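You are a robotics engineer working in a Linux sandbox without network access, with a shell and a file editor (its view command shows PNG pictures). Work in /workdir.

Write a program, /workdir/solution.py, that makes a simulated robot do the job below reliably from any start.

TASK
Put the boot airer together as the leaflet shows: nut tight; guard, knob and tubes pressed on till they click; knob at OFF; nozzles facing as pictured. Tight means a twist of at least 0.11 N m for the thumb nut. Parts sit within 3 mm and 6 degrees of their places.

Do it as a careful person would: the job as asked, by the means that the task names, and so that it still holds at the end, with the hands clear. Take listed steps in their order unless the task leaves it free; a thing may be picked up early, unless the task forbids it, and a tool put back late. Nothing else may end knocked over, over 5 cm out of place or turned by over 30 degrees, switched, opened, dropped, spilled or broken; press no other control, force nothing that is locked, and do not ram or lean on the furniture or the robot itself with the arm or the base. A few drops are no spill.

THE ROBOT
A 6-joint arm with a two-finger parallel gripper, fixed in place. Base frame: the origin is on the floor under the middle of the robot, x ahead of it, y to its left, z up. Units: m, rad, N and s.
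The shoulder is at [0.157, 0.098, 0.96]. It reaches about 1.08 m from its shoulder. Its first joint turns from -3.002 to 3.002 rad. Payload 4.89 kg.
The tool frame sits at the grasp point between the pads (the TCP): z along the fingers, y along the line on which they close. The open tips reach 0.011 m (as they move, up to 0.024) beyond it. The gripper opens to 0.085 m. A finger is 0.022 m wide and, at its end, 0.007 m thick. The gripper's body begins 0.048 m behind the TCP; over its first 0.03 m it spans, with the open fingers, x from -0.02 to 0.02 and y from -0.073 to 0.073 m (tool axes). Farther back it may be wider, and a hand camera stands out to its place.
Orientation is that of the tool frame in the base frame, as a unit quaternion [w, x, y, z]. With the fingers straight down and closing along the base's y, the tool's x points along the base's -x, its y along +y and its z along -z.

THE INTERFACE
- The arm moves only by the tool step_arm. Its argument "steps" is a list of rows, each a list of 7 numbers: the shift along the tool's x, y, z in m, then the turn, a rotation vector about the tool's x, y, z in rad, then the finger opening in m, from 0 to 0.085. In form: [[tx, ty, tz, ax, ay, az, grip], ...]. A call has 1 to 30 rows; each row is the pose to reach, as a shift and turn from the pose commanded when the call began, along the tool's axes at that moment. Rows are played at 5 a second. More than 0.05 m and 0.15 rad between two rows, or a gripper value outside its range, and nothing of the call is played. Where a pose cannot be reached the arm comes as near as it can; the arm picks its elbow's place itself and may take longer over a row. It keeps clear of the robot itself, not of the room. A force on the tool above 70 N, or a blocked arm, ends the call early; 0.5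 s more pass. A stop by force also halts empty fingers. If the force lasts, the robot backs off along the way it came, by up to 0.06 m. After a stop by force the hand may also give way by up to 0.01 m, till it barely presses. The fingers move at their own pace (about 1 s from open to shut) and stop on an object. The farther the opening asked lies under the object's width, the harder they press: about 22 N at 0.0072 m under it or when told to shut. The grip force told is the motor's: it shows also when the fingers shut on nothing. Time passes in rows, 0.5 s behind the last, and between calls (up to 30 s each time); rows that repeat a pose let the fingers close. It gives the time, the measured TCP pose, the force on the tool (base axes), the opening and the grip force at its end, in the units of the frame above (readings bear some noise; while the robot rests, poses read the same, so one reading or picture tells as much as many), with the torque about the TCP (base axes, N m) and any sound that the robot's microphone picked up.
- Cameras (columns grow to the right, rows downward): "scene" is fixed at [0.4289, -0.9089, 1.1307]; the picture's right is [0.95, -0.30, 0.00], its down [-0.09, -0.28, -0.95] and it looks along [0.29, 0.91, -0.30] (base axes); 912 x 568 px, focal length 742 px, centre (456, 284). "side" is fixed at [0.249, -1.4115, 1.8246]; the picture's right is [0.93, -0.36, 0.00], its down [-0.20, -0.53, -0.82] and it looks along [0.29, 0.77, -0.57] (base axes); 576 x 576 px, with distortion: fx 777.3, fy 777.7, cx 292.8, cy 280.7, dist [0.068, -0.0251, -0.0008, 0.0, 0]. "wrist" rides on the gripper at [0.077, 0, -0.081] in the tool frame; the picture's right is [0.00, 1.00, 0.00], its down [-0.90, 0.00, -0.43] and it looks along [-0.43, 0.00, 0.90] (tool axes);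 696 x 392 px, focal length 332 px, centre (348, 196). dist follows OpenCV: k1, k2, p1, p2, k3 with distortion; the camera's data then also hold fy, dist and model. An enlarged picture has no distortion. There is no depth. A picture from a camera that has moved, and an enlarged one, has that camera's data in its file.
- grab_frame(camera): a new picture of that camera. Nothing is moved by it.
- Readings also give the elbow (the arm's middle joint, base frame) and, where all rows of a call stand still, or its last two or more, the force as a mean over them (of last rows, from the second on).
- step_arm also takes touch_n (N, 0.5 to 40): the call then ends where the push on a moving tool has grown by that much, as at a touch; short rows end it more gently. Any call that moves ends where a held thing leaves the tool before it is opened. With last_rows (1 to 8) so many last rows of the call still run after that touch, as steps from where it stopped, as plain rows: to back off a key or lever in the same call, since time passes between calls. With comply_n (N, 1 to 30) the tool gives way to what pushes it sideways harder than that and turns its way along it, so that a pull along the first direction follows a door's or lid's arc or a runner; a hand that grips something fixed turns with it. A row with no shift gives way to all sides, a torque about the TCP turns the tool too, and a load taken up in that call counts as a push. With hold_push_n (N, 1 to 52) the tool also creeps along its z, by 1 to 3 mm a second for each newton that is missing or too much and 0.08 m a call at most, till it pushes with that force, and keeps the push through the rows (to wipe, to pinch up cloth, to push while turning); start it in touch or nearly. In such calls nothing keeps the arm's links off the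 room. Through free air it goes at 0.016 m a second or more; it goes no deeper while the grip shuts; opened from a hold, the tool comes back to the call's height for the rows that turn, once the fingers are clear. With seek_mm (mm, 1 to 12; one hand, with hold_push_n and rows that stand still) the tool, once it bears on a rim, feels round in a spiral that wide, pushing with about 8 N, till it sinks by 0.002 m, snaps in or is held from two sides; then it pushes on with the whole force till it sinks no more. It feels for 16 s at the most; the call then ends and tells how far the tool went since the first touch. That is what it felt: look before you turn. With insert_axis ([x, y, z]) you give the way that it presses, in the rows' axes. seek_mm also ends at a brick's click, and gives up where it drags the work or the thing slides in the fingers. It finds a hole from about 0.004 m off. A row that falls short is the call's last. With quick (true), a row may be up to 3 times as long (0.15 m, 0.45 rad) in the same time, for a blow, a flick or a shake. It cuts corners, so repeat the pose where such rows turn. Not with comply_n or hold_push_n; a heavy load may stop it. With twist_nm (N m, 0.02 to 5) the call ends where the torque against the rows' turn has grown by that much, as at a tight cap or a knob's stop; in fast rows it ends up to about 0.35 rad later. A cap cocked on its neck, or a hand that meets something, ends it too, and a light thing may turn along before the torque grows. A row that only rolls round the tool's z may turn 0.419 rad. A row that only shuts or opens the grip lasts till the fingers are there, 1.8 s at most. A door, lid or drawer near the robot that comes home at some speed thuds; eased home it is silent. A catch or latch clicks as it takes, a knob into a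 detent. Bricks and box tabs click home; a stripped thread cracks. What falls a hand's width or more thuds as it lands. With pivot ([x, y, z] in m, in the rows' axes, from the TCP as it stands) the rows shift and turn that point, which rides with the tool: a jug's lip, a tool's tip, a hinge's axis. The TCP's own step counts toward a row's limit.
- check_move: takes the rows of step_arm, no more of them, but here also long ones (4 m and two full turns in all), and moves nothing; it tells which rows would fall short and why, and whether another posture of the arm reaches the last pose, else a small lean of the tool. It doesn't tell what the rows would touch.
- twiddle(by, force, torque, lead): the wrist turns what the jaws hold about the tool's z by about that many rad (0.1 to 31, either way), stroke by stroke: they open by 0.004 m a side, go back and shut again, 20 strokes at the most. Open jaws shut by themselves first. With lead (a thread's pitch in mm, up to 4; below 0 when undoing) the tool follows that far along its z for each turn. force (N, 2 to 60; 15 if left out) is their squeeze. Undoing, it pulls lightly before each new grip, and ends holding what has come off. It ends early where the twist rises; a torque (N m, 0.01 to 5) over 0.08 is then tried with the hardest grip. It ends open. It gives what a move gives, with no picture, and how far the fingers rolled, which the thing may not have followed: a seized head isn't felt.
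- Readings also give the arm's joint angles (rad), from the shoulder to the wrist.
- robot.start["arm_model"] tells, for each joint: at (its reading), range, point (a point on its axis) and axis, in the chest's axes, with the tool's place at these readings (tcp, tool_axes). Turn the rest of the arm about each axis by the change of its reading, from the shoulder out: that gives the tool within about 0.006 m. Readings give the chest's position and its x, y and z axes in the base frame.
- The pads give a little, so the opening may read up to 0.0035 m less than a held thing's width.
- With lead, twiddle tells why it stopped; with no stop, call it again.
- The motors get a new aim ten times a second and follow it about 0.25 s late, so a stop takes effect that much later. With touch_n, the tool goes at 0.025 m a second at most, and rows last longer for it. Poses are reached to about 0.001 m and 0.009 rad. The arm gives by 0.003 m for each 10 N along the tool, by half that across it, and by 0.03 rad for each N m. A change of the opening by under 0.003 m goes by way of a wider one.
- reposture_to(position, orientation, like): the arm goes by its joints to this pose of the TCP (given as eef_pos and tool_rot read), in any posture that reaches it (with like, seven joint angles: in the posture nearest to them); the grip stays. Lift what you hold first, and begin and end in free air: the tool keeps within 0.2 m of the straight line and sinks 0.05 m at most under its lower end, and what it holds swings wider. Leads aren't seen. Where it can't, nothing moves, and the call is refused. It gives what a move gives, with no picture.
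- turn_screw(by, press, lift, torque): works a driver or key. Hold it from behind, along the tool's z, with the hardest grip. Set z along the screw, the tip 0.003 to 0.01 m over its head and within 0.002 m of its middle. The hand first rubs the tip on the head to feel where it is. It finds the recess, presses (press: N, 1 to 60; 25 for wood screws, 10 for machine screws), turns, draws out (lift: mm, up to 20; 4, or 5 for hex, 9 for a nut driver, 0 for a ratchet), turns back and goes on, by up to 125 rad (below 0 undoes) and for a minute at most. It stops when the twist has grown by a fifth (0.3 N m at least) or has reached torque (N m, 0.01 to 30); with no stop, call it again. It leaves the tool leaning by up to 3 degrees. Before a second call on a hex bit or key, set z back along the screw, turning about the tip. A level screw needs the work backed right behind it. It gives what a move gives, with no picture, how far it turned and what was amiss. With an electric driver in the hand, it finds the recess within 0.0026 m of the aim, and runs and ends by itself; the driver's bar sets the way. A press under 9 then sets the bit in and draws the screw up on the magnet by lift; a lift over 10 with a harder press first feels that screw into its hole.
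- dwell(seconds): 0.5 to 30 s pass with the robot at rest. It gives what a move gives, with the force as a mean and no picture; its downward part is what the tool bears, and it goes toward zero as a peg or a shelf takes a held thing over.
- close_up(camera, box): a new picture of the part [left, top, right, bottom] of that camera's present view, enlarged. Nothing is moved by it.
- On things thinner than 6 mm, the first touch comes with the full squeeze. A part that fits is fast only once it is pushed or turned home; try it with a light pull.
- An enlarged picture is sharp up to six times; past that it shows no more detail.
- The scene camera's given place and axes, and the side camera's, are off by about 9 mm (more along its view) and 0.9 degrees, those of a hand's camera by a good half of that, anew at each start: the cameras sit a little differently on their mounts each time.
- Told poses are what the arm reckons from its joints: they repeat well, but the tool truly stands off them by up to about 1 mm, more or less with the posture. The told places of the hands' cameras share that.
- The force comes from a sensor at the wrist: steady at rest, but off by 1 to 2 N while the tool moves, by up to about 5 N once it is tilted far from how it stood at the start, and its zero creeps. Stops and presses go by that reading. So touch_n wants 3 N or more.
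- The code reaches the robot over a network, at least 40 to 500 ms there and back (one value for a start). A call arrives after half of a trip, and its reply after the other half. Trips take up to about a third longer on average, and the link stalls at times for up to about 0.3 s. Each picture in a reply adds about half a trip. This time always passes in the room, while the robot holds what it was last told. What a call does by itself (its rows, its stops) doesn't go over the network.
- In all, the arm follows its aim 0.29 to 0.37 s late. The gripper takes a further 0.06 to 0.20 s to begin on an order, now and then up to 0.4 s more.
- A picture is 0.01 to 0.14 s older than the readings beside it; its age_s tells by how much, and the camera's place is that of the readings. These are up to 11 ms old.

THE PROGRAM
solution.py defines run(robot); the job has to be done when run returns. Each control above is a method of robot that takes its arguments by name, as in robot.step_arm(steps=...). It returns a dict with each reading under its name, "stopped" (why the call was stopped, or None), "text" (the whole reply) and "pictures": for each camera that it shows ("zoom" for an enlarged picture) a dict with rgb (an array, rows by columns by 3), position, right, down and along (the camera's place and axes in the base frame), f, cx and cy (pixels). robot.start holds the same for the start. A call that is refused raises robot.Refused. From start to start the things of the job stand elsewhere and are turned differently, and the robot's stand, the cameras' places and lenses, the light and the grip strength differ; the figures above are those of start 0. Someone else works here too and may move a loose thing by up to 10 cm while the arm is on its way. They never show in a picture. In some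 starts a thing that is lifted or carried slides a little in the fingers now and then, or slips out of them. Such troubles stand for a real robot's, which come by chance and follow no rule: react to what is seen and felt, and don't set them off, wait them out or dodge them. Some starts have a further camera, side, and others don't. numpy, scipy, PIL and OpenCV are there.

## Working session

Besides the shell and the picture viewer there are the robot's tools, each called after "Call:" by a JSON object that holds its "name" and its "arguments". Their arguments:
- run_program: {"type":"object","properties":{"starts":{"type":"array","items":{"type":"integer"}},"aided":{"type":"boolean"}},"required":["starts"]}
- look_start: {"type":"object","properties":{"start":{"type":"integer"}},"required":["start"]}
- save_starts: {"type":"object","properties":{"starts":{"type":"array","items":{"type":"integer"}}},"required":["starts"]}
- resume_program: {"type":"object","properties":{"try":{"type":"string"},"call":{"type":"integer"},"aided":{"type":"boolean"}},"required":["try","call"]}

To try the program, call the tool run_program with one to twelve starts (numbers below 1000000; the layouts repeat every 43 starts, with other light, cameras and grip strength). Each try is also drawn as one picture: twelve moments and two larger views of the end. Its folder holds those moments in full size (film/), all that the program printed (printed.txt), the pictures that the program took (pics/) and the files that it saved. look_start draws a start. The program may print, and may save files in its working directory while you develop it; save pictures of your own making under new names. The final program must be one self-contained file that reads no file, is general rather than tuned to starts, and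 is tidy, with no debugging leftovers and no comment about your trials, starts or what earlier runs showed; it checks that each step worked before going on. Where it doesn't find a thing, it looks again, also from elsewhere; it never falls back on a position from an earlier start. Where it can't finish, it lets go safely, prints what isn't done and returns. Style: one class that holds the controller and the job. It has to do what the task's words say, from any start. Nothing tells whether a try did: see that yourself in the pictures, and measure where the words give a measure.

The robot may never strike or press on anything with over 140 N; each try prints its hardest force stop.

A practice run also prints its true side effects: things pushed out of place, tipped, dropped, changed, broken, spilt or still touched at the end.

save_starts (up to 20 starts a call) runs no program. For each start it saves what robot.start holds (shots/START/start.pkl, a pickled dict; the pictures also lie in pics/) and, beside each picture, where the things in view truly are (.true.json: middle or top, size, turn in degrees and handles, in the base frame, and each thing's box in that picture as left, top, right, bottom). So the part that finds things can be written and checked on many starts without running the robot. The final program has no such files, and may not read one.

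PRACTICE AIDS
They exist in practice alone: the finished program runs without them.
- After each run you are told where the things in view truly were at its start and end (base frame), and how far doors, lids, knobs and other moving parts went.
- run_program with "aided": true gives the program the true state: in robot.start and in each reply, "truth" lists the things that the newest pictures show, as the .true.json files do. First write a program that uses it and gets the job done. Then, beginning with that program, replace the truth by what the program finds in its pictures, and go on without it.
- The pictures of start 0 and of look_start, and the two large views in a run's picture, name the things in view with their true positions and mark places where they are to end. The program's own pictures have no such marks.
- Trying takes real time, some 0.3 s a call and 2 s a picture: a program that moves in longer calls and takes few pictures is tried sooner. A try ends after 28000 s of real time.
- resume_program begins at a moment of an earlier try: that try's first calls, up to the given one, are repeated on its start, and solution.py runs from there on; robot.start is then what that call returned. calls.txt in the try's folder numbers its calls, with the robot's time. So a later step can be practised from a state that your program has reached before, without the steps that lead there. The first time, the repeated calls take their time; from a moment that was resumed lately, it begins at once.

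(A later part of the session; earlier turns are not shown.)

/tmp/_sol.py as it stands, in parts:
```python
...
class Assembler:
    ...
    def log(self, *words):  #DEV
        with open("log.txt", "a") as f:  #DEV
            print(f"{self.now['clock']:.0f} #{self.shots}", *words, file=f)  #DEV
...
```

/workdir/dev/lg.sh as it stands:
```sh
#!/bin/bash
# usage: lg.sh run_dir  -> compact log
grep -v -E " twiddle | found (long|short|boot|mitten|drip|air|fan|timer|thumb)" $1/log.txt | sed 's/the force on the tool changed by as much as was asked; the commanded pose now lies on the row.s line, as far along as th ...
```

View /tmp/m.png

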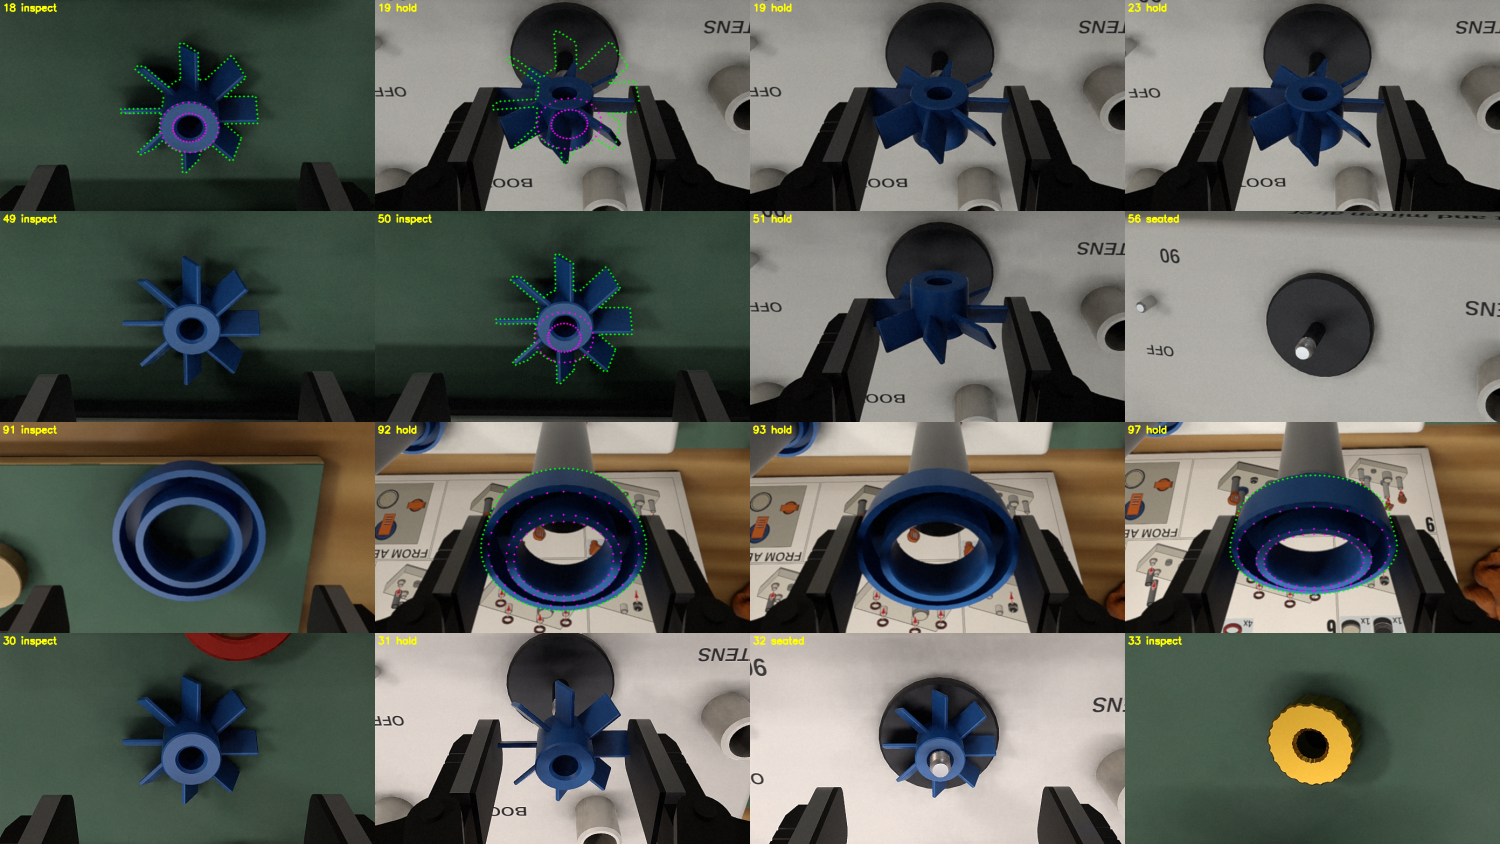

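```bash
cd /workdir; export OMP_NUM_THREADS=1
bash dev/lg.sh runs/022_start29 | grep -v "stopped in\|found\|inspect" | awk '$1>=640 && $1<=900' | grep "lower\|seated\|SETB\|base\|plan" | cut -c1-100 | sed -n '1,5p;16,42p'; cat > dev/tries.py <<'E'
import glob,re,sys,collections
D=collections.defaultdict(list)
for pat in sys.argv[1:]:
  for f in sorted(glob.glob(f'/workdir/runs/{pat}*/log.txt')):
    k=None;n=0
    for l in list(open(f))+['0 #0 plan x y']:
        w=l.split()
        if w[2]=='plan':
            if n: D[k].append((n,f.split('/')[3].replace('_start',':')))
            k=' '.join(w[3:5]); n=0
        if w[2]=='lower' and w[3]=='5': n+=1
for k,v in D.items(): print(f'{k:14}',len(v),' '.join(f'{n}@{r}' for n,r in sorted(v,reverse=True) if n>1))
E
python3 dev/tries.py 020 021 022; grep -h "plan fan wheel" runs/0*/log.txt | grep -c "(1,"
```

```text
642 #83   lower 5 True [49.9 -62.4 183.4 | 0.1 0.3 0.1] 0.0581
647 #84   lower 5 True [49.3 -61.6 183.1 | -0.1 0.1 0.3] 0.0581
653 #85   lower 5 True [49.8 -62.5 183.4 | -0.1 0.0 0.1] 0.0581
658 #86   lower 5 True [50.7 -62.2 181.9 | -0.1 0.4 0.1] 0.0581
670 #88   lower 5 False [48.8 -61.3 124.0 | -0.1 0.0 0.0] 0.0581
736 #100   lower 5 True [50.4 63.3 184.1 | 0.2 -0.1 0.4] 0.0587
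741 #101   lower 5 True [48.9 61.9 183.8 | -0.2 0.1 -0.1] 0.0587
746 #102   lower 5 True [51.9 61.7 184.0 | 0.1 -0.2 -0.2] 0.0587
754 #104   lower 5 True [49.5 62.9 183.3 | 0.0 0.4 0.0] 0.0587
760 #105   lower 5 True [49.6 60.9 183.7 | 0.2 0.2 -0.1] 0.0587
766 #106   lower 5 True [52.3 63.0 184.3 | -0.1 -0.2 -0.1] 0.0584
772 #108   lower 5 True [47.6 62.7 184.4 | -0.1 -0.3 0.4] 0.0584
778 #109   lower 5 True [50.9 59.4 185.3 | -0.1 -0.0 -0.2] 0.0584
783 #110   lower 5 True [50.9 64.7 184.2 | -0.1 0.2 -0.2] 0.0584
788 #111   lower 5 True [48.6 60.3 184.5 | -0.2 0.1 -0.2] 0.0584
795 #113   lower 5 True [53.2 62.3 185.8 | 0.0 -0.2 0.3] 0.0584
796 #113 SETBACK the drip collar would not go on
840 #124 base 0.42 [0.3 -0.2 0.0 | 0.0 0.0 -0.0]
840 #124 plan drip collar 0.2 (0, 15.0, 0, 72) ((50, 62), 345)
858 #125 plan drip collar 0.2 (0, 15.0, 0, 72) ((50, 62), 345)
880 #127   lower 5 False [49.9 62.5 123.5 | -0.1 0.1 -15.1] 0.0571
884 #128   seated 0.76 [0.6 -0.2 -0.4 | 1.3 -5.6 -0.0]
885 #129   seated 0.81 [-1.0 -0.5 -0.2 | 0.2 -0.5 0.0]
885 #129 plan mitten nozzle 1.3 (0, 180.0, 0, 32) ((-20, -128), 270)
889 #130 plan mitten nozzle 1.3 (0, 180.0, 0, 32) ((-20, -128), 270)
fan wheel      38 18@022:27 4@022:27
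thumb nut      36 
fan guard      36 
timer knob     34 18@020:5 2@022:22 2@020:5
air filter     33 6@022:29 6@020:54 4@022:26 4@022:24 3@022:25 3@022:23 3@021:51 3@021:44 3@020:45 2@022:51 2@020:5
seal ring      130 
short tube     64 4@020:59 2@020:5
long tube      64 
drip collar    65 18@022:29 9@022:49 6@022:29 6@022:21 6@021:51 6@020:8 6@020:59 4@022:51 4@021:53 4@020:47 4@020:45 3@022:28 3@022:26 3@022:26 3@022:24 3@021:52 2@022:27 2@021:44 2@020:46
mitten nozzle  64 6@020:1 4@022:49 4@022:26 4@022:20 4@020:8 3@022:28 3@020:54 3@020:47 2@022:25 2@022:25 2@022:23 2@022:21 2@021:48 2@020:8 2@020:59
boot nozzle    61 6@022:21 4@022:51 4@022:27 4@022:20 4@021:53 4@020:59 4@020:58 4@020:58 4@020:5 4@020:47 4@020:1 3@022:29 3@022:28 3@022:26 3@022:25 3@022:21 3@021:56 3@021:52 3@021:51 3@020:55 3@020:45 2@022:20 2@021:44 2@021:44 2@020:55 2@020:46
0
```

```bash
cd /workdir; wc -l dev/p*.py; cat dev/build.sh; cat dev/ed.py
```

```text
  440 dev/p1_geo.py
  415 dev/p2_see.py
  242 dev/p3_move.py
  525 dev/p4_job.py
   23 dev/phase.py
   18 dev/phase2.py
 1663 total
#!/bin/bash
cd /workdir && cat dev/p[0-9]_*.py > solution.py && python3 -m py_compile solution.py && wc -l solution.py
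F={'g':'p1_geo','v':'p2_see','m':'p3_move','j':'p4_job'}
def sub(f,a,b):
    f=f'/workdir/dev/{F[f]}.py'; s=open(f).read(); assert s.count(a)==1,(f,s.count(a),a); open(f,'w').write(s.replace(a,b))
```

```bash
cd /workdir; cat dev/p1_geo.py
```

```text
"""Assembles the boot airer: finds each part with the hand camera, fits it and checks it."""
from functools import lru_cache
from itertools import product, takewhile

import cv2
import numpy as np
from scipy.optimize import least_squares
from scipy.spatial import ConvexHull
from scipy.spatial.transform import Rotation

MM = 0.001
DEG = np.pi / 180
X, Y, Z = np.eye(3)


class Record:
    """A plain bundle of named values."""

    def __init__(self, **values):
        vars(self).update(values)


# ---------------------------------------------------------------------- poses

def shift(*xyz):
    pose = np.eye(4)
    pose[:3, 3] = np.ravel(xyz)
    return pose


def turn(rotvec):
    pose = np.eye(4)
    pose[:3, :3] = cv2.Rodrigues(np.asarray(rotvec, float))[0]
    return pose


def inv(pose):
    return np.linalg.inv(pose)


def apply(pose, points):
    return np.asarray(points) @ pose[:3, :3].T + pose[:3, 3]


def rotvec(pose):
    return Rotation.from_matrix(pose[:3, :3]).as_rotvec()


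def about(point, vector):
    return shift(point) @ turn(vector) @ shift(-np.asarray(point))


def norm(vector):
    return np.linalg.norm(vector, axis=-1)


def unit(vector):
    return vector / (norm(vector)[..., None] + 1e-12)


def angle(a, b):
    return np.arctan2(norm(np.cross(a, b)), np.dot(a, b))


def swing(a, b):
    """The shortest turn that takes direction a to direction b."""
    return unit(np.cross(a, b)) * angle(a, b)


def line(start, end, step=0.045, turn_step=0.13):
    """Evenly spaced poses from just after start up to end."""
    way, spin = end[:3, 3] - start[:3, 3], rotvec(inv(start) @ end)
    count = int(max(norm(way) / step, norm(spin) / turn_step)) + 1
    return [shift(way * t) @ start @ turn(spin * t) for t in np.arange(1, count + 1) / count]


def wrap(value, period=2 * np.pi):
    return (value + period / 2) % period - period / 2


def ramp(value, zero, one):
    return np.clip((value - zero) / (one - zero), 0, 1)


DOWN = turn(Y * np.pi)


# --------------------------------------------- convex solids (arguments in mm)

def circle(radius, z, count=48, at=(0, 0)):
    a = np.arange(count) * 2 * np.pi / count
    return np.c_[at[0] + radius * np.cos(a), at[1] + radius * np.sin(a), np.full(count, z)] * MM


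def bounded(points, planes):
    return Record(points=points, planes=planes, bounds=np.array([points.min(0), points.max(0)]))


def solid(points):
    """A convex body: its corners and its largest faces."""
    hull = ConvexHull(points)
    a, b, c = points[hull.simplices].transpose(1, 0, 2)
    planes, face = np.unique(hull.equations.round(6), axis=0, return_inverse=True)
    area = np.bincount(face.ravel(), norm(np.cross(b - a, c - a)))
    return bounded(points[hull.vertices], planes[np.argsort(-area)[:50]])


def drum(*profile, at=(0, 0)):
    return solid(np.vstack([circle(radius, z, at=at) for radius, z in profile]))


def box(xs, ys, zs, pose=np.eye(4)):
    return solid(apply(pose, np.array(list(product(xs, ys, zs))) * MM))


def slab(outline, half, rounding):
    """An (x, z) outline drawn out along y and swollen by its edge radius."""
    ball = np.vstack([circle(rounding * np.cos(a), rounding * np.sin(a), 16)
                      for a in np.linspace(-90, 90, 7) * DEG])[:, [0, 2, 1]]
    core = np.array([(x, y, z) for x, z in outline for y in (-half, half)]) * MM
    return solid((core[:, None] + ball).reshape(-1, 3))


def moved(pose, bodies):
    return [bounded(apply(pose, body.points), body.planes @ inv(pose)) for body in bodies]


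def skin(bodies, step, margin):
    """Small balls (x, y, z, radius) spread over the bodies' faces."""
    points = []
    for body in bodies:
        for corners in body.points[ConvexHull(body.points).simplices]:
            n = int(norm(corners - np.roll(corners, 1, 0)).max() / (step * MM)) + 1
            points += [np.array([(i, j, n - i - j) for i in range(n + 1)
                                 for j in range(n + 1 - i)]) @ corners / n]
    points = np.vstack([body.points for body in bodies] + points)
    points = points[np.unique((points / (step * MM)).round(), axis=0, return_index=True)[1]]
    return np.c_[points, np.full(len(points), margin * MM)]


def gap(balls, bodies, enough=0.03):
    """The least distance from the balls to the bodies, counted up to enough."""
    low, high = balls[:, :3] - balls[:, 3:], balls[:, :3] + balls[:, 3:]
    bounds = np.array([body.bounds for body in bodies])
    apart = np.maximum(bounds[:, 0] - high.max(0), low.min(0) - bounds[:, 1]).max(1)
    for i in np.flatnonzero(apart < enough):
        near = balls[np.maximum(bounds[i, 0] - high, low - bounds[i, 1]).max(1) < enough]
        if len(near):
            planes = bodies[i].planes
            distance = (near[:, :3] @ planes[:, :3].T + planes[:, 3]).max(1) - near[:, 3]
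            enough = min(enough, distance.min())
    return enough


def crossing(bodies, eye, points, grow=0.0):
    """Where the sight line to each point enters each body (1 at the point, inf for a miss)."""
    planes = np.vstack([body.planes for body in bodies]).astype(np.float32)
    first = np.cumsum([0] + [len(body.planes) for body in bodies[:-1]])
    slope = (points - eye).astype(np.float32) @ planes[:, :3].T + 1e-12
    t = (grow - planes[:, :3] @ eye - planes[:, 3]).astype(np.float32) / slope
    enter = np.maximum.reduceat(np.where(slope < 0, t, 0), first, axis=1)
    leave = np.minimum.reduceat(np.where(slope > 0, t, np.inf), first, axis=1)
    return np.where(enter < leave, enter, np.inf)


# ------- marks: rows of (point, direction toward the brighter side, face normal)

def rim(radius, z, bright, count=32):
    """A circular edge on a top face; bright is +1 if it is lighter outside, else -1."""
    return np.c_[circle(radius, z, count), bright * unit(circle(1, 0, count)), np.tile(Z, (count, 1))]


def stripe(centre, along, across, length, width, bright, count=3):
    """The outline of a printed bar on the face whose normal is along x across."""
    sides = [(along * length * u + across * s * width / 2, across * s)
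             for u in np.linspace(-0.36, 0.36, count) for s in (-1, 1)]
    ends = [(along * s * length / 2, along * s) for s in (-1, 1)]
    return np.array([np.r_[(centre + spot) * MM, out * bright, np.cross(along, across)]
                     for spot, out in sides + ends])


# ---------------------------------------------------------------------- parts

RED, BLUE, ORANGE, BRASS, GREY, BLACK, WHITE = range(7)
HUES = {RED: ((-25, -15, 11, 16), 0.3), BLUE: ((185, 200, 240, 255), 0.22),
        ORANGE: ((10, 15, 26.5, 29), 0.35), BRASS: ((35, 38, 60, 75), 0.42)}
SHADES = {GREY: (-1, 0, 0.7, 0.85), BLACK: (-1, 0, 0.36, 0.48), WHITE: (0.55, 0.7, 9, 10)}


def kind(name, colours, bodies, marks, period=0, reversible=False, lying=()):
    """A sort of part. period: the turn (degrees) after which it looks the same, 0 if round."""
    points = np.vstack([body.points for body in bodies])
    height = points[:, 2].max()
    rests = [turn(X * tilt * DEG) @ shift(0, 0, -height / 2) for tilt in (0, *lying)]
    rests = [shift(0, 0, -apply(rest, points)[:, 2].min()) @ rest for rest in rests]
    marks = np.vstack(marks)
    if reversible:
        marks = np.vstack([marks, marks * np.tile([1, -1, -1], 3) + np.eye(9)[2] * height])
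    cloud = np.random.default_rng(0).uniform(points.min(0) - 0.01, points.max(0) + 0.01, (6000, 3))
    depth = np.min([(cloud @ body.planes[:, :3].T + body.planes[:, 3]).max(1) for body in bodies], 0)
    inside, outside = (cloud[np.abs(depth - middle) < 0.003][:100] for middle in (-0.003, 0.007))
    return Record(name=name, colours=colours, bodies=bodies, marks=marks, points=points,
                  inside=inside, outside=outside, skin=skin(bodies, 6, 0),
                  height=height, middle=Z * height / 2, size=norm(points - Z * height / 2).max(),
                  period=period * DEG, reversible=reversible, rests=rests)


def nudged(kind, pose, way, spin):
    """A part's pose, shifted (mm) and turned about its middle (degrees)."""
    return shift(way * MM) @ about(apply(pose, kind.middle), spin * DEG) @ pose


def tube(name, length):
    return kind(name, [GREY], [drum((15.4, 0), (16, 0.6), (16, length - 0.6), (15.4, length))],
                [rim(13.1, length, 1, 48)], reversible=True, lying=[90])


STUB = [drum((11, 0), (12.4, 1.5), (12.4, 18)), drum((17.3, 18), (17.3, 26), (15.5, 28))]
FAN = kind("fan wheel", [BLUE],
           [drum((10, 0), (10, 18))]
           + [box((9, 23.7), (-0.7, 0.7), (-5.2, 5.2),
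                  turn(Z * k * 45 * DEG) @ shift(0, 0, 6 * MM) @ turn(X * 30 * DEG))
              for k in range(8)],
           [rim(9.7, 18, -1), rim(5.5, 18, 1)], period=45)
NUT = kind("thumb nut", [BRASS], [drum((12, 0), (12, 11))],
           [rim(11.8, 11, -1), rim(5.3, 11, 1)], reversible=True, lying=[90])
GUARD = kind("fan guard", [GREY], [drum((30, 0), (30, 50))],
             [rim(26.9, 50, 1, 48)], lying=[90])
FILTER = kind("air filter", [WHITE, BLACK], [drum((25, 0), (26, 1), (26, 15), (25, 16))],
              [rim(23, 16.2, -1, 48)])
KNOB = kind("timer knob", [BLACK], [drum((17, 0), (17, 16), (15, 18))],
            [rim(15, 18, -1), stripe((8.6, 0, 18.4), X, Y, 13.2, 3.3, -1, 9)], period=360)
SEAL = kind("seal ring", [RED], [drum((18.5, 0), (19.5, 1), (19.5, 5), (18.5, 6))],
            [rim(18.5, 6, -1), rim(14, 6, 1)], reversible=True, lying=[90, 60, -60, 30, -30])
SHORT, LONG = tube("short tube", 80), tube("long tube", 125)
COLLAR = kind("drip collar", [BLUE], [drum((27, 0), (29.3, 2), (29.4, 13)), drum((20, 0), (20, 16))],
              [rim(26.8, 13, 1), rim(20, 16, -1), rim(17.3, 16, 1)])
BOOT = kind("boot nozzle", [ORANGE],
            STUB + [slab([(12.6, 31), (12.6, 47), (11.5, 51), (8.5, 54), (4.5, 55), (-42.6, 55),
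                          (-42.6, 47.5), (-40.5, 44.5), (-15.5, 31)], 12, 3)],
            [stripe((x, 0, 58.2), Y, -X, 18, 2.6, 1) for x in (-16, -23, -30, -37)],
            period=360, lying=[94, -94])
MITTEN = kind("mitten nozzle", [ORANGE],
              STUB + [slab([(s * x, z) for s in (-1, 1) for x, z in
                            [(14, 31), (21.8, 48), (22.2, 52), (20.1, 63), (18, 69.5), (13.5, 73.5),
                             (9, 75)]], 6, 3)],
              [stripe((x, s * 9.2, 55), Z, s * X, 26, 2.4, 1) for x in (-12, -4, 4, 12) for s in (-1, 1)],
              period=180, lying=[99])
LEAFLET = kind("leaflet", [WHITE], [box((0, 3), (-210, 210), (0, 297), turn(Y * 30 * DEG))],
               [np.zeros((0, 9))], period=360)
STOCK = [(GUARD, 1), (LONG, 2), (SHORT, 2), (BOOT, 2), (MITTEN, 2), (COLLAR, 2), (FILTER, 1),
         (FAN, 1), (SEAL, 4), (KNOB, 1), (NUT, 1)]

# The heater base: x toward its back, y to its left, z up from the work board (mm).
DECK = 54
MOTOR, SPINDLE = (-40, 40), (-46, -52)
MITTEN_SPIGOTS, BOOT_SPIGOTS = [(-20, 128), (-20, -128)], [(50, 62), (50, -62)]
SPIGOTS = MITTEN_SPIGOTS + BOOT_SPIGOTS
HOLES = np.array([(*at, 78) for at in SPIGOTS]) * MM
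HEATER = ([box((-90, 90), (-160, 160), (0, DECK)), drum((27, DECK), (27, 60), at=MOTOR),
           drum((4, 60), (4, 86), at=MOTOR), drum((3, DECK), (3, 66), at=SPINDLE)]
          + [drum((12.5, DECK), (12.5, 78), at=at) for at in SPIGOTS])
CASING = kind("heater base", [WHITE], [slab(list(product((-82, 82), (12, DECK - 8))), 152, 8)],
              [np.zeros((0, 9))], period=180)

# The work board that carries the base, with its stands and holders, and the bench under it.
BENCH = -10
SEAL_STANDS = [drum((16, 0), (16, 8), at=(-212, y)) for y in (-310, -235, 235, 310)]
BOARD = ([box((-260, 110), (-450, 450), (BENCH, 0))] + SEAL_STANDS
         + [drum((19, 0), (19, 16), at=(-88, y)) for y in (-320, -235, 235, 320)]
         + [drum((12.5, 0), (12.5, 16), at=(38, y)) for y in (-310, -235, 235, 310)])
PATCHES = [(-170, y) for y in (0, 60, -60, 120, -120)] + list(product((-160, -20), (-390, 390)))
LEAFLET_STAND = [solid(np.vstack([LEAFLET.points, LEAFLET.points * [1, 1, 0]])),
                 box((0, 160), (-235, 235), (-6, -2))]
LEAFLET_ZONE = [slab([(135, 0), (330, 0), (275, 250), (330, 250)], 330, 5)]
BENCH_TOP = [box((-285, 600), (-590, 620), (-60, BENCH))]
WALL_AND_SHELF = [box((-900, 600), (620, 700), (-700, 900)), box((122, 600), (-600, 620), (592, 1200))]

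# The space over the board that is searched for parts.
CELL, CORNER, GRID = 0.004, np.array([-0.31, -0.6, -0.01]), (165, 304, 35)

# Camera stops over the board: (eye, target, roll of the hand in degrees).
CALIBRATION = [(eye, (0, 0, 0.07), yaw) for eye, yaw in
               [((-0.05, 0.24, 0.36), -80), ((-0.06, -0.02, 0.40), -80), ((0.02, 0, 0.36), 0),
                ((-0.06, 0.02, 0.40), 80), ((-0.05, -0.24, 0.36), 80)]]
SURVEY = ([((-0.08, y, 0.41), (0.09, 0.95 * y, 0), 0) for y in np.linspace(-0.48, 0.48, 5)]
          + [((-0.28, y, 0.40), (-0.13, 0.95 * y, 0), 0) for y in np.linspace(0.48, -0.48, 5)])


# ---------------------------------------------------------- the leaflet's steps

def pinch(width, height, depth, floor=2, spins=range(0, 360, 15), lean=30, aside=(0, 0), slacks=(14, 7),
          cost=0, squeeze=8, soft=False):
    """A way to hold a part (mm, degrees).

    The pads meet it at this height and the tips reach depth farther, but never under floor.
    spins: the hand's turns about the part's axis. lean: how far it may lean off that axis, save at need.
    slacks, squeeze: how much wider than the part the fingers come in, and how much narrower they shut.
    soft: the grip squashes the part.
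    """
    most = lean + 20 * (0 < lean < 50)
    leans = {value: abs(value) / 12 + 10 * (abs(value) > lean) for value in range(-most, most + 1, 10)}
    return Record(width=width * MM, height=height, depth=depth, floor=floor, spins=spins, aside=aside,
                  leans=leans, slacks=slacks, cost=cost, squeeze=squeeze * MM, soft=soft)


BY_THE_WALL = pinch(12, 4, 2.5, 1.5, spins=range(0, 360, 30), lean=0, aside=(0, 13.2), slacks=[7.5])
BY_THE_FLANGE = pinch(34.5, 16, 6, -20, lean=130, cost=16)
PINCHES = {
    FAN: [pinch(47, 7, 4.5, spins=range(0, 360, 45)), pinch(19.5, 16, 3.5, 12.5, lean=0, cost=6)],
    NUT: [pinch(23.5, 7, 5, lean=20)],
    GUARD: [pinch(59.5, 38, 10, lean=130)],
    KNOB: [pinch(33.5, 10, 7, spins=np.arange(11.25, 360, 22.5), lean=40)],
    FILTER: [pinch(52, 12, 3.3, 8.7, lean=20)],
    SEAL: [BY_THE_WALL,
           *(pinch(39, 3, depth, -20, lean=90, cost=3 - depth, squeeze=13, soft=True) for depth in (3, 1.7, 0.5))],
    SHORT: [pinch(32, 64 - 16 * n, 8, lean=130, cost=1.6 * n) for n in range(3)],
    LONG: [pinch(32, 109 - 16 * n, 8, lean=130, cost=1.6 * n) for n in range(4)],
    COLLAR: [pinch(58, 8, 5.5)],
    MITTEN: [pinch(18, 60, 10, spins=[0, 180], lean=50),
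             pinch(50.5, 51, 7, spins=[90, 270], lean=130, cost=4), BY_THE_FLANGE],
    BOOT: [*(pinch(30, 47, 8, spins=[90 - 90 * s], lean=50, aside=(-5 * s, 0)) for s in (1, -1)),
           *(pinch(61, 47, 7, spins=[90 * s], lean=130, aside=(0, 15 * s), cost=4) for s in (1, -1)),
           BY_THE_FLANGE]}


def step(kind, spots, seat, mouth, release=None, yaws=None, clicks=False):
    """Parts of a kind go on at the spots.

    Heights of a part's underside (mm): where it sits, where it first meets its mate, and where the
    hand lets it go. yaws: the ways that it may face (degrees), if that matters.
    """
    return Record(kind=kind, spots=spots, seat=seat * MM, mouth=mouth * MM, hover=(max(mouth, 78) + 14) * MM,
                  release=(release or seat) * MM, yaws=yaws, clicks=clicks)


PITCH, TIGHT = 1.25 * MM, 0.16
AWKWARD, FAR = 16, 0.88
HANGING = [(Z * 18.5, apply(turn(Z * a * DEG), X * 28)) for a in range(0, 360, 45)]
SPIRAL = [apply(turn(Z * 2.4 * n), -X * np.sqrt(n) * 0.65 * MM) for n in range(18)]
STEPS = [step(FAN, [MOTOR], 60, 86),
         step(NUT, [MOTOR], 78, 86, release=84),
         step(GUARD, [MOTOR], DECK, 86, clicks=True),
         step(KNOB, [SPINDLE], DECK, 66, yaws=[0], clicks=True),
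         step(FILTER, [MOTOR], 97, 104),
         step(SEAL, SPIGOTS, DECK, 78, release=77.5),
         step(SHORT, MITTEN_SPIGOTS, 60, 78, clicks=True),
         step(LONG, BOOT_SPIGOTS, 60, 78, clicks=True),
         step(COLLAR, BOOT_SPIGOTS, 60, 185, release=124),
         step(MITTEN, MITTEN_SPIGOTS, 122, 140, yaws=[90, 270]),
         step(BOOT, BOOT_SPIGOTS, 167, 185, yaws=[0])]
STEP_OF = {step.kind: step for step in STEPS}


# --------------------------------------------------------------- hand and arm

CAMERA = shift(0.077, 0, -0.0807) @ turn(Y * -25.5 * DEG) @ turn(Z * 90 * DEG)
OPEN, HOVER = 0.085, 0.045
HOME = np.array([0.5, 0.1, 1.12])


def tip(opening):
    """How far the finger tips reach beyond the TCP."""
    return np.sqrt(0.0567 ** 2 - (opening / 2 - 0.0054) ** 2) - 0.0319


@lru_cache(maxsize=None)
def hand(opening_mm):
    """The hand's solids in the tool frame; the first four are the fingers."""
    y, z = opening_mm / 2, tip(opening_mm * MM) / MM

    def pair(half, outline):
        return [solid(np.array([(x, s * a, b) for x in (-half, half) for a, b in outline]) * MM)
                for s in (-1, 1)]

    return (pair(11, [(y, z), (y + 7, z), (y, z - 38), (y + 7, z - 38)])
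            + pair(8, [(y + 7, z - 5), (y + 14, z - 10), (y + 14, z - 40), (y, z - 40)])
            + pair(14, [(y, z - 38), (y + 14, z - 36), (y + 31, z - 43), (y + 33, z - 52),
                        (68, -76), (63, -98), (10, -98), (y, z - 52)])
            + pair(20, [(y, z - 42), (y + 12, z - 42), (y + 12, z - 54), (20, -80), (6, -70)])
            + [box((-16, 16), (-30, 30), (-48, -105)), drum((39, -98), (39, -160)),
               box((-57, -30), (-20, 20), (-84, -126)), box((30, 80), (-8, 8), (-102, -128)),
               box((-14, 14), (-13, 13), (-35, -2), CAMERA)])


@lru_cache(maxsize=None)
def hand_skin(opening_mm):
    solids = hand(opening_mm)
    return np.vstack([skin(solids[:4], 3.5, 1), skin(solids[4:9], 8, 3), skin(solids[9:], 12, 8)])


SHOULDER = np.array([0.06, 0, 0.96])
UPPER_ARM, FOREARM, SIDESTEP, WRIST_LINK, HAND_LENGTH = 0.425, 0.392, 0.134, 0.1, 0.242


def posture(pose):
    """Swing, upper arm and forearm slopes, and the hand's pitch, cant and roll; None if out of reach."""
    wrist = apply(pose, -Z * HAND_LENGTH) - SHOULDER
    if norm(wrist[:2]) < 0.27:
        return None
    heading = np.arctan2(wrist[1], wrist[0]) - np.arcsin(SIDESTEP / norm(wrist[:2]))
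    back = turn(-Z * heading)
    m = back @ pose @ DOWN
    pitch, cant, roll = np.arctan2(m[0, 2], m[2, 2]), -np.arcsin(m[1, 2]), np.arctan2(m[1, 0], m[1, 1])
    out, _, up = apply(back, wrist) - apply(turn(Y * pitch), X * WRIST_LINK)
    cosine = (out ** 2 + up ** 2 - UPPER_ARM ** 2 - FOREARM ** 2) / (2 * UPPER_ARM * FOREARM)
    if not -0.92 < cosine < 0.97 or abs(cant) > 72 * DEG or abs(roll) > 2.92:
        return None
    bend = np.arccos(cosine)
    upper = np.arctan2(out, up) - np.arctan2(FOREARM * np.sin(bend), UPPER_ARM + FOREARM * cosine)
    if not -1.05 < upper + bend - pitch < 4.6:
        return None
    return np.array([heading, upper, upper + bend, pitch, cant, roll])


def stance(angles):
    """The tool's pose at a posture, and balls that cover the forearm and wrist."""
    heading, upper, fore, pitch, cant, roll = angles
    root = shift(SHOULDER) @ turn(Z * heading)
    elbow = apply(turn(Y * upper), Z * UPPER_ARM)
    first = elbow + apply(turn(Y * fore), Z * FOREARM)
    second = first + Y * SIDESTEP
    wrist = shift(second) @ turn(Y * pitch) @ shift(X * WRIST_LINK) @ turn(X * cant) @ turn(Z * roll) @ DOWN
    chain = [(elbow, first, 14, 0.05), (first - Y * 0.02, second - Y * 0.04, 5, 0.05),
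             (1.2 * second - 0.2 * wrist[:3, 3], wrist[:3, 3], 5, 0.05),
             (wrist[:3, 3], apply(wrist, Z * 0.07), 4, 0.05)]
    balls = np.vstack([np.c_[apply(root, np.linspace(a, b, n)), np.full(n, r)] for a, b, n, r in chain])
    return root @ wrist @ shift(Z * HAND_LENGTH), balls


def sweep(start, end):
    """The tool's poses from just after one posture up to another, in rows that the arm accepts."""
    fine = [stance(angles)[0] for angles in np.linspace(start, end, 41)]
    pace = max(max(norm(b[:3, 3] - a[:3, 3]) / 0.045, norm(rotvec(inv(a) @ b)) / 0.13)
               for a, b in zip(fine, fine[1:]))
    return [stance(angles)[0] for angles in np.linspace(start, end, int(40 * pace) + 2)[1:]]


class Setback(Exception):
    """A step did not work out; it may be tried again."""
```

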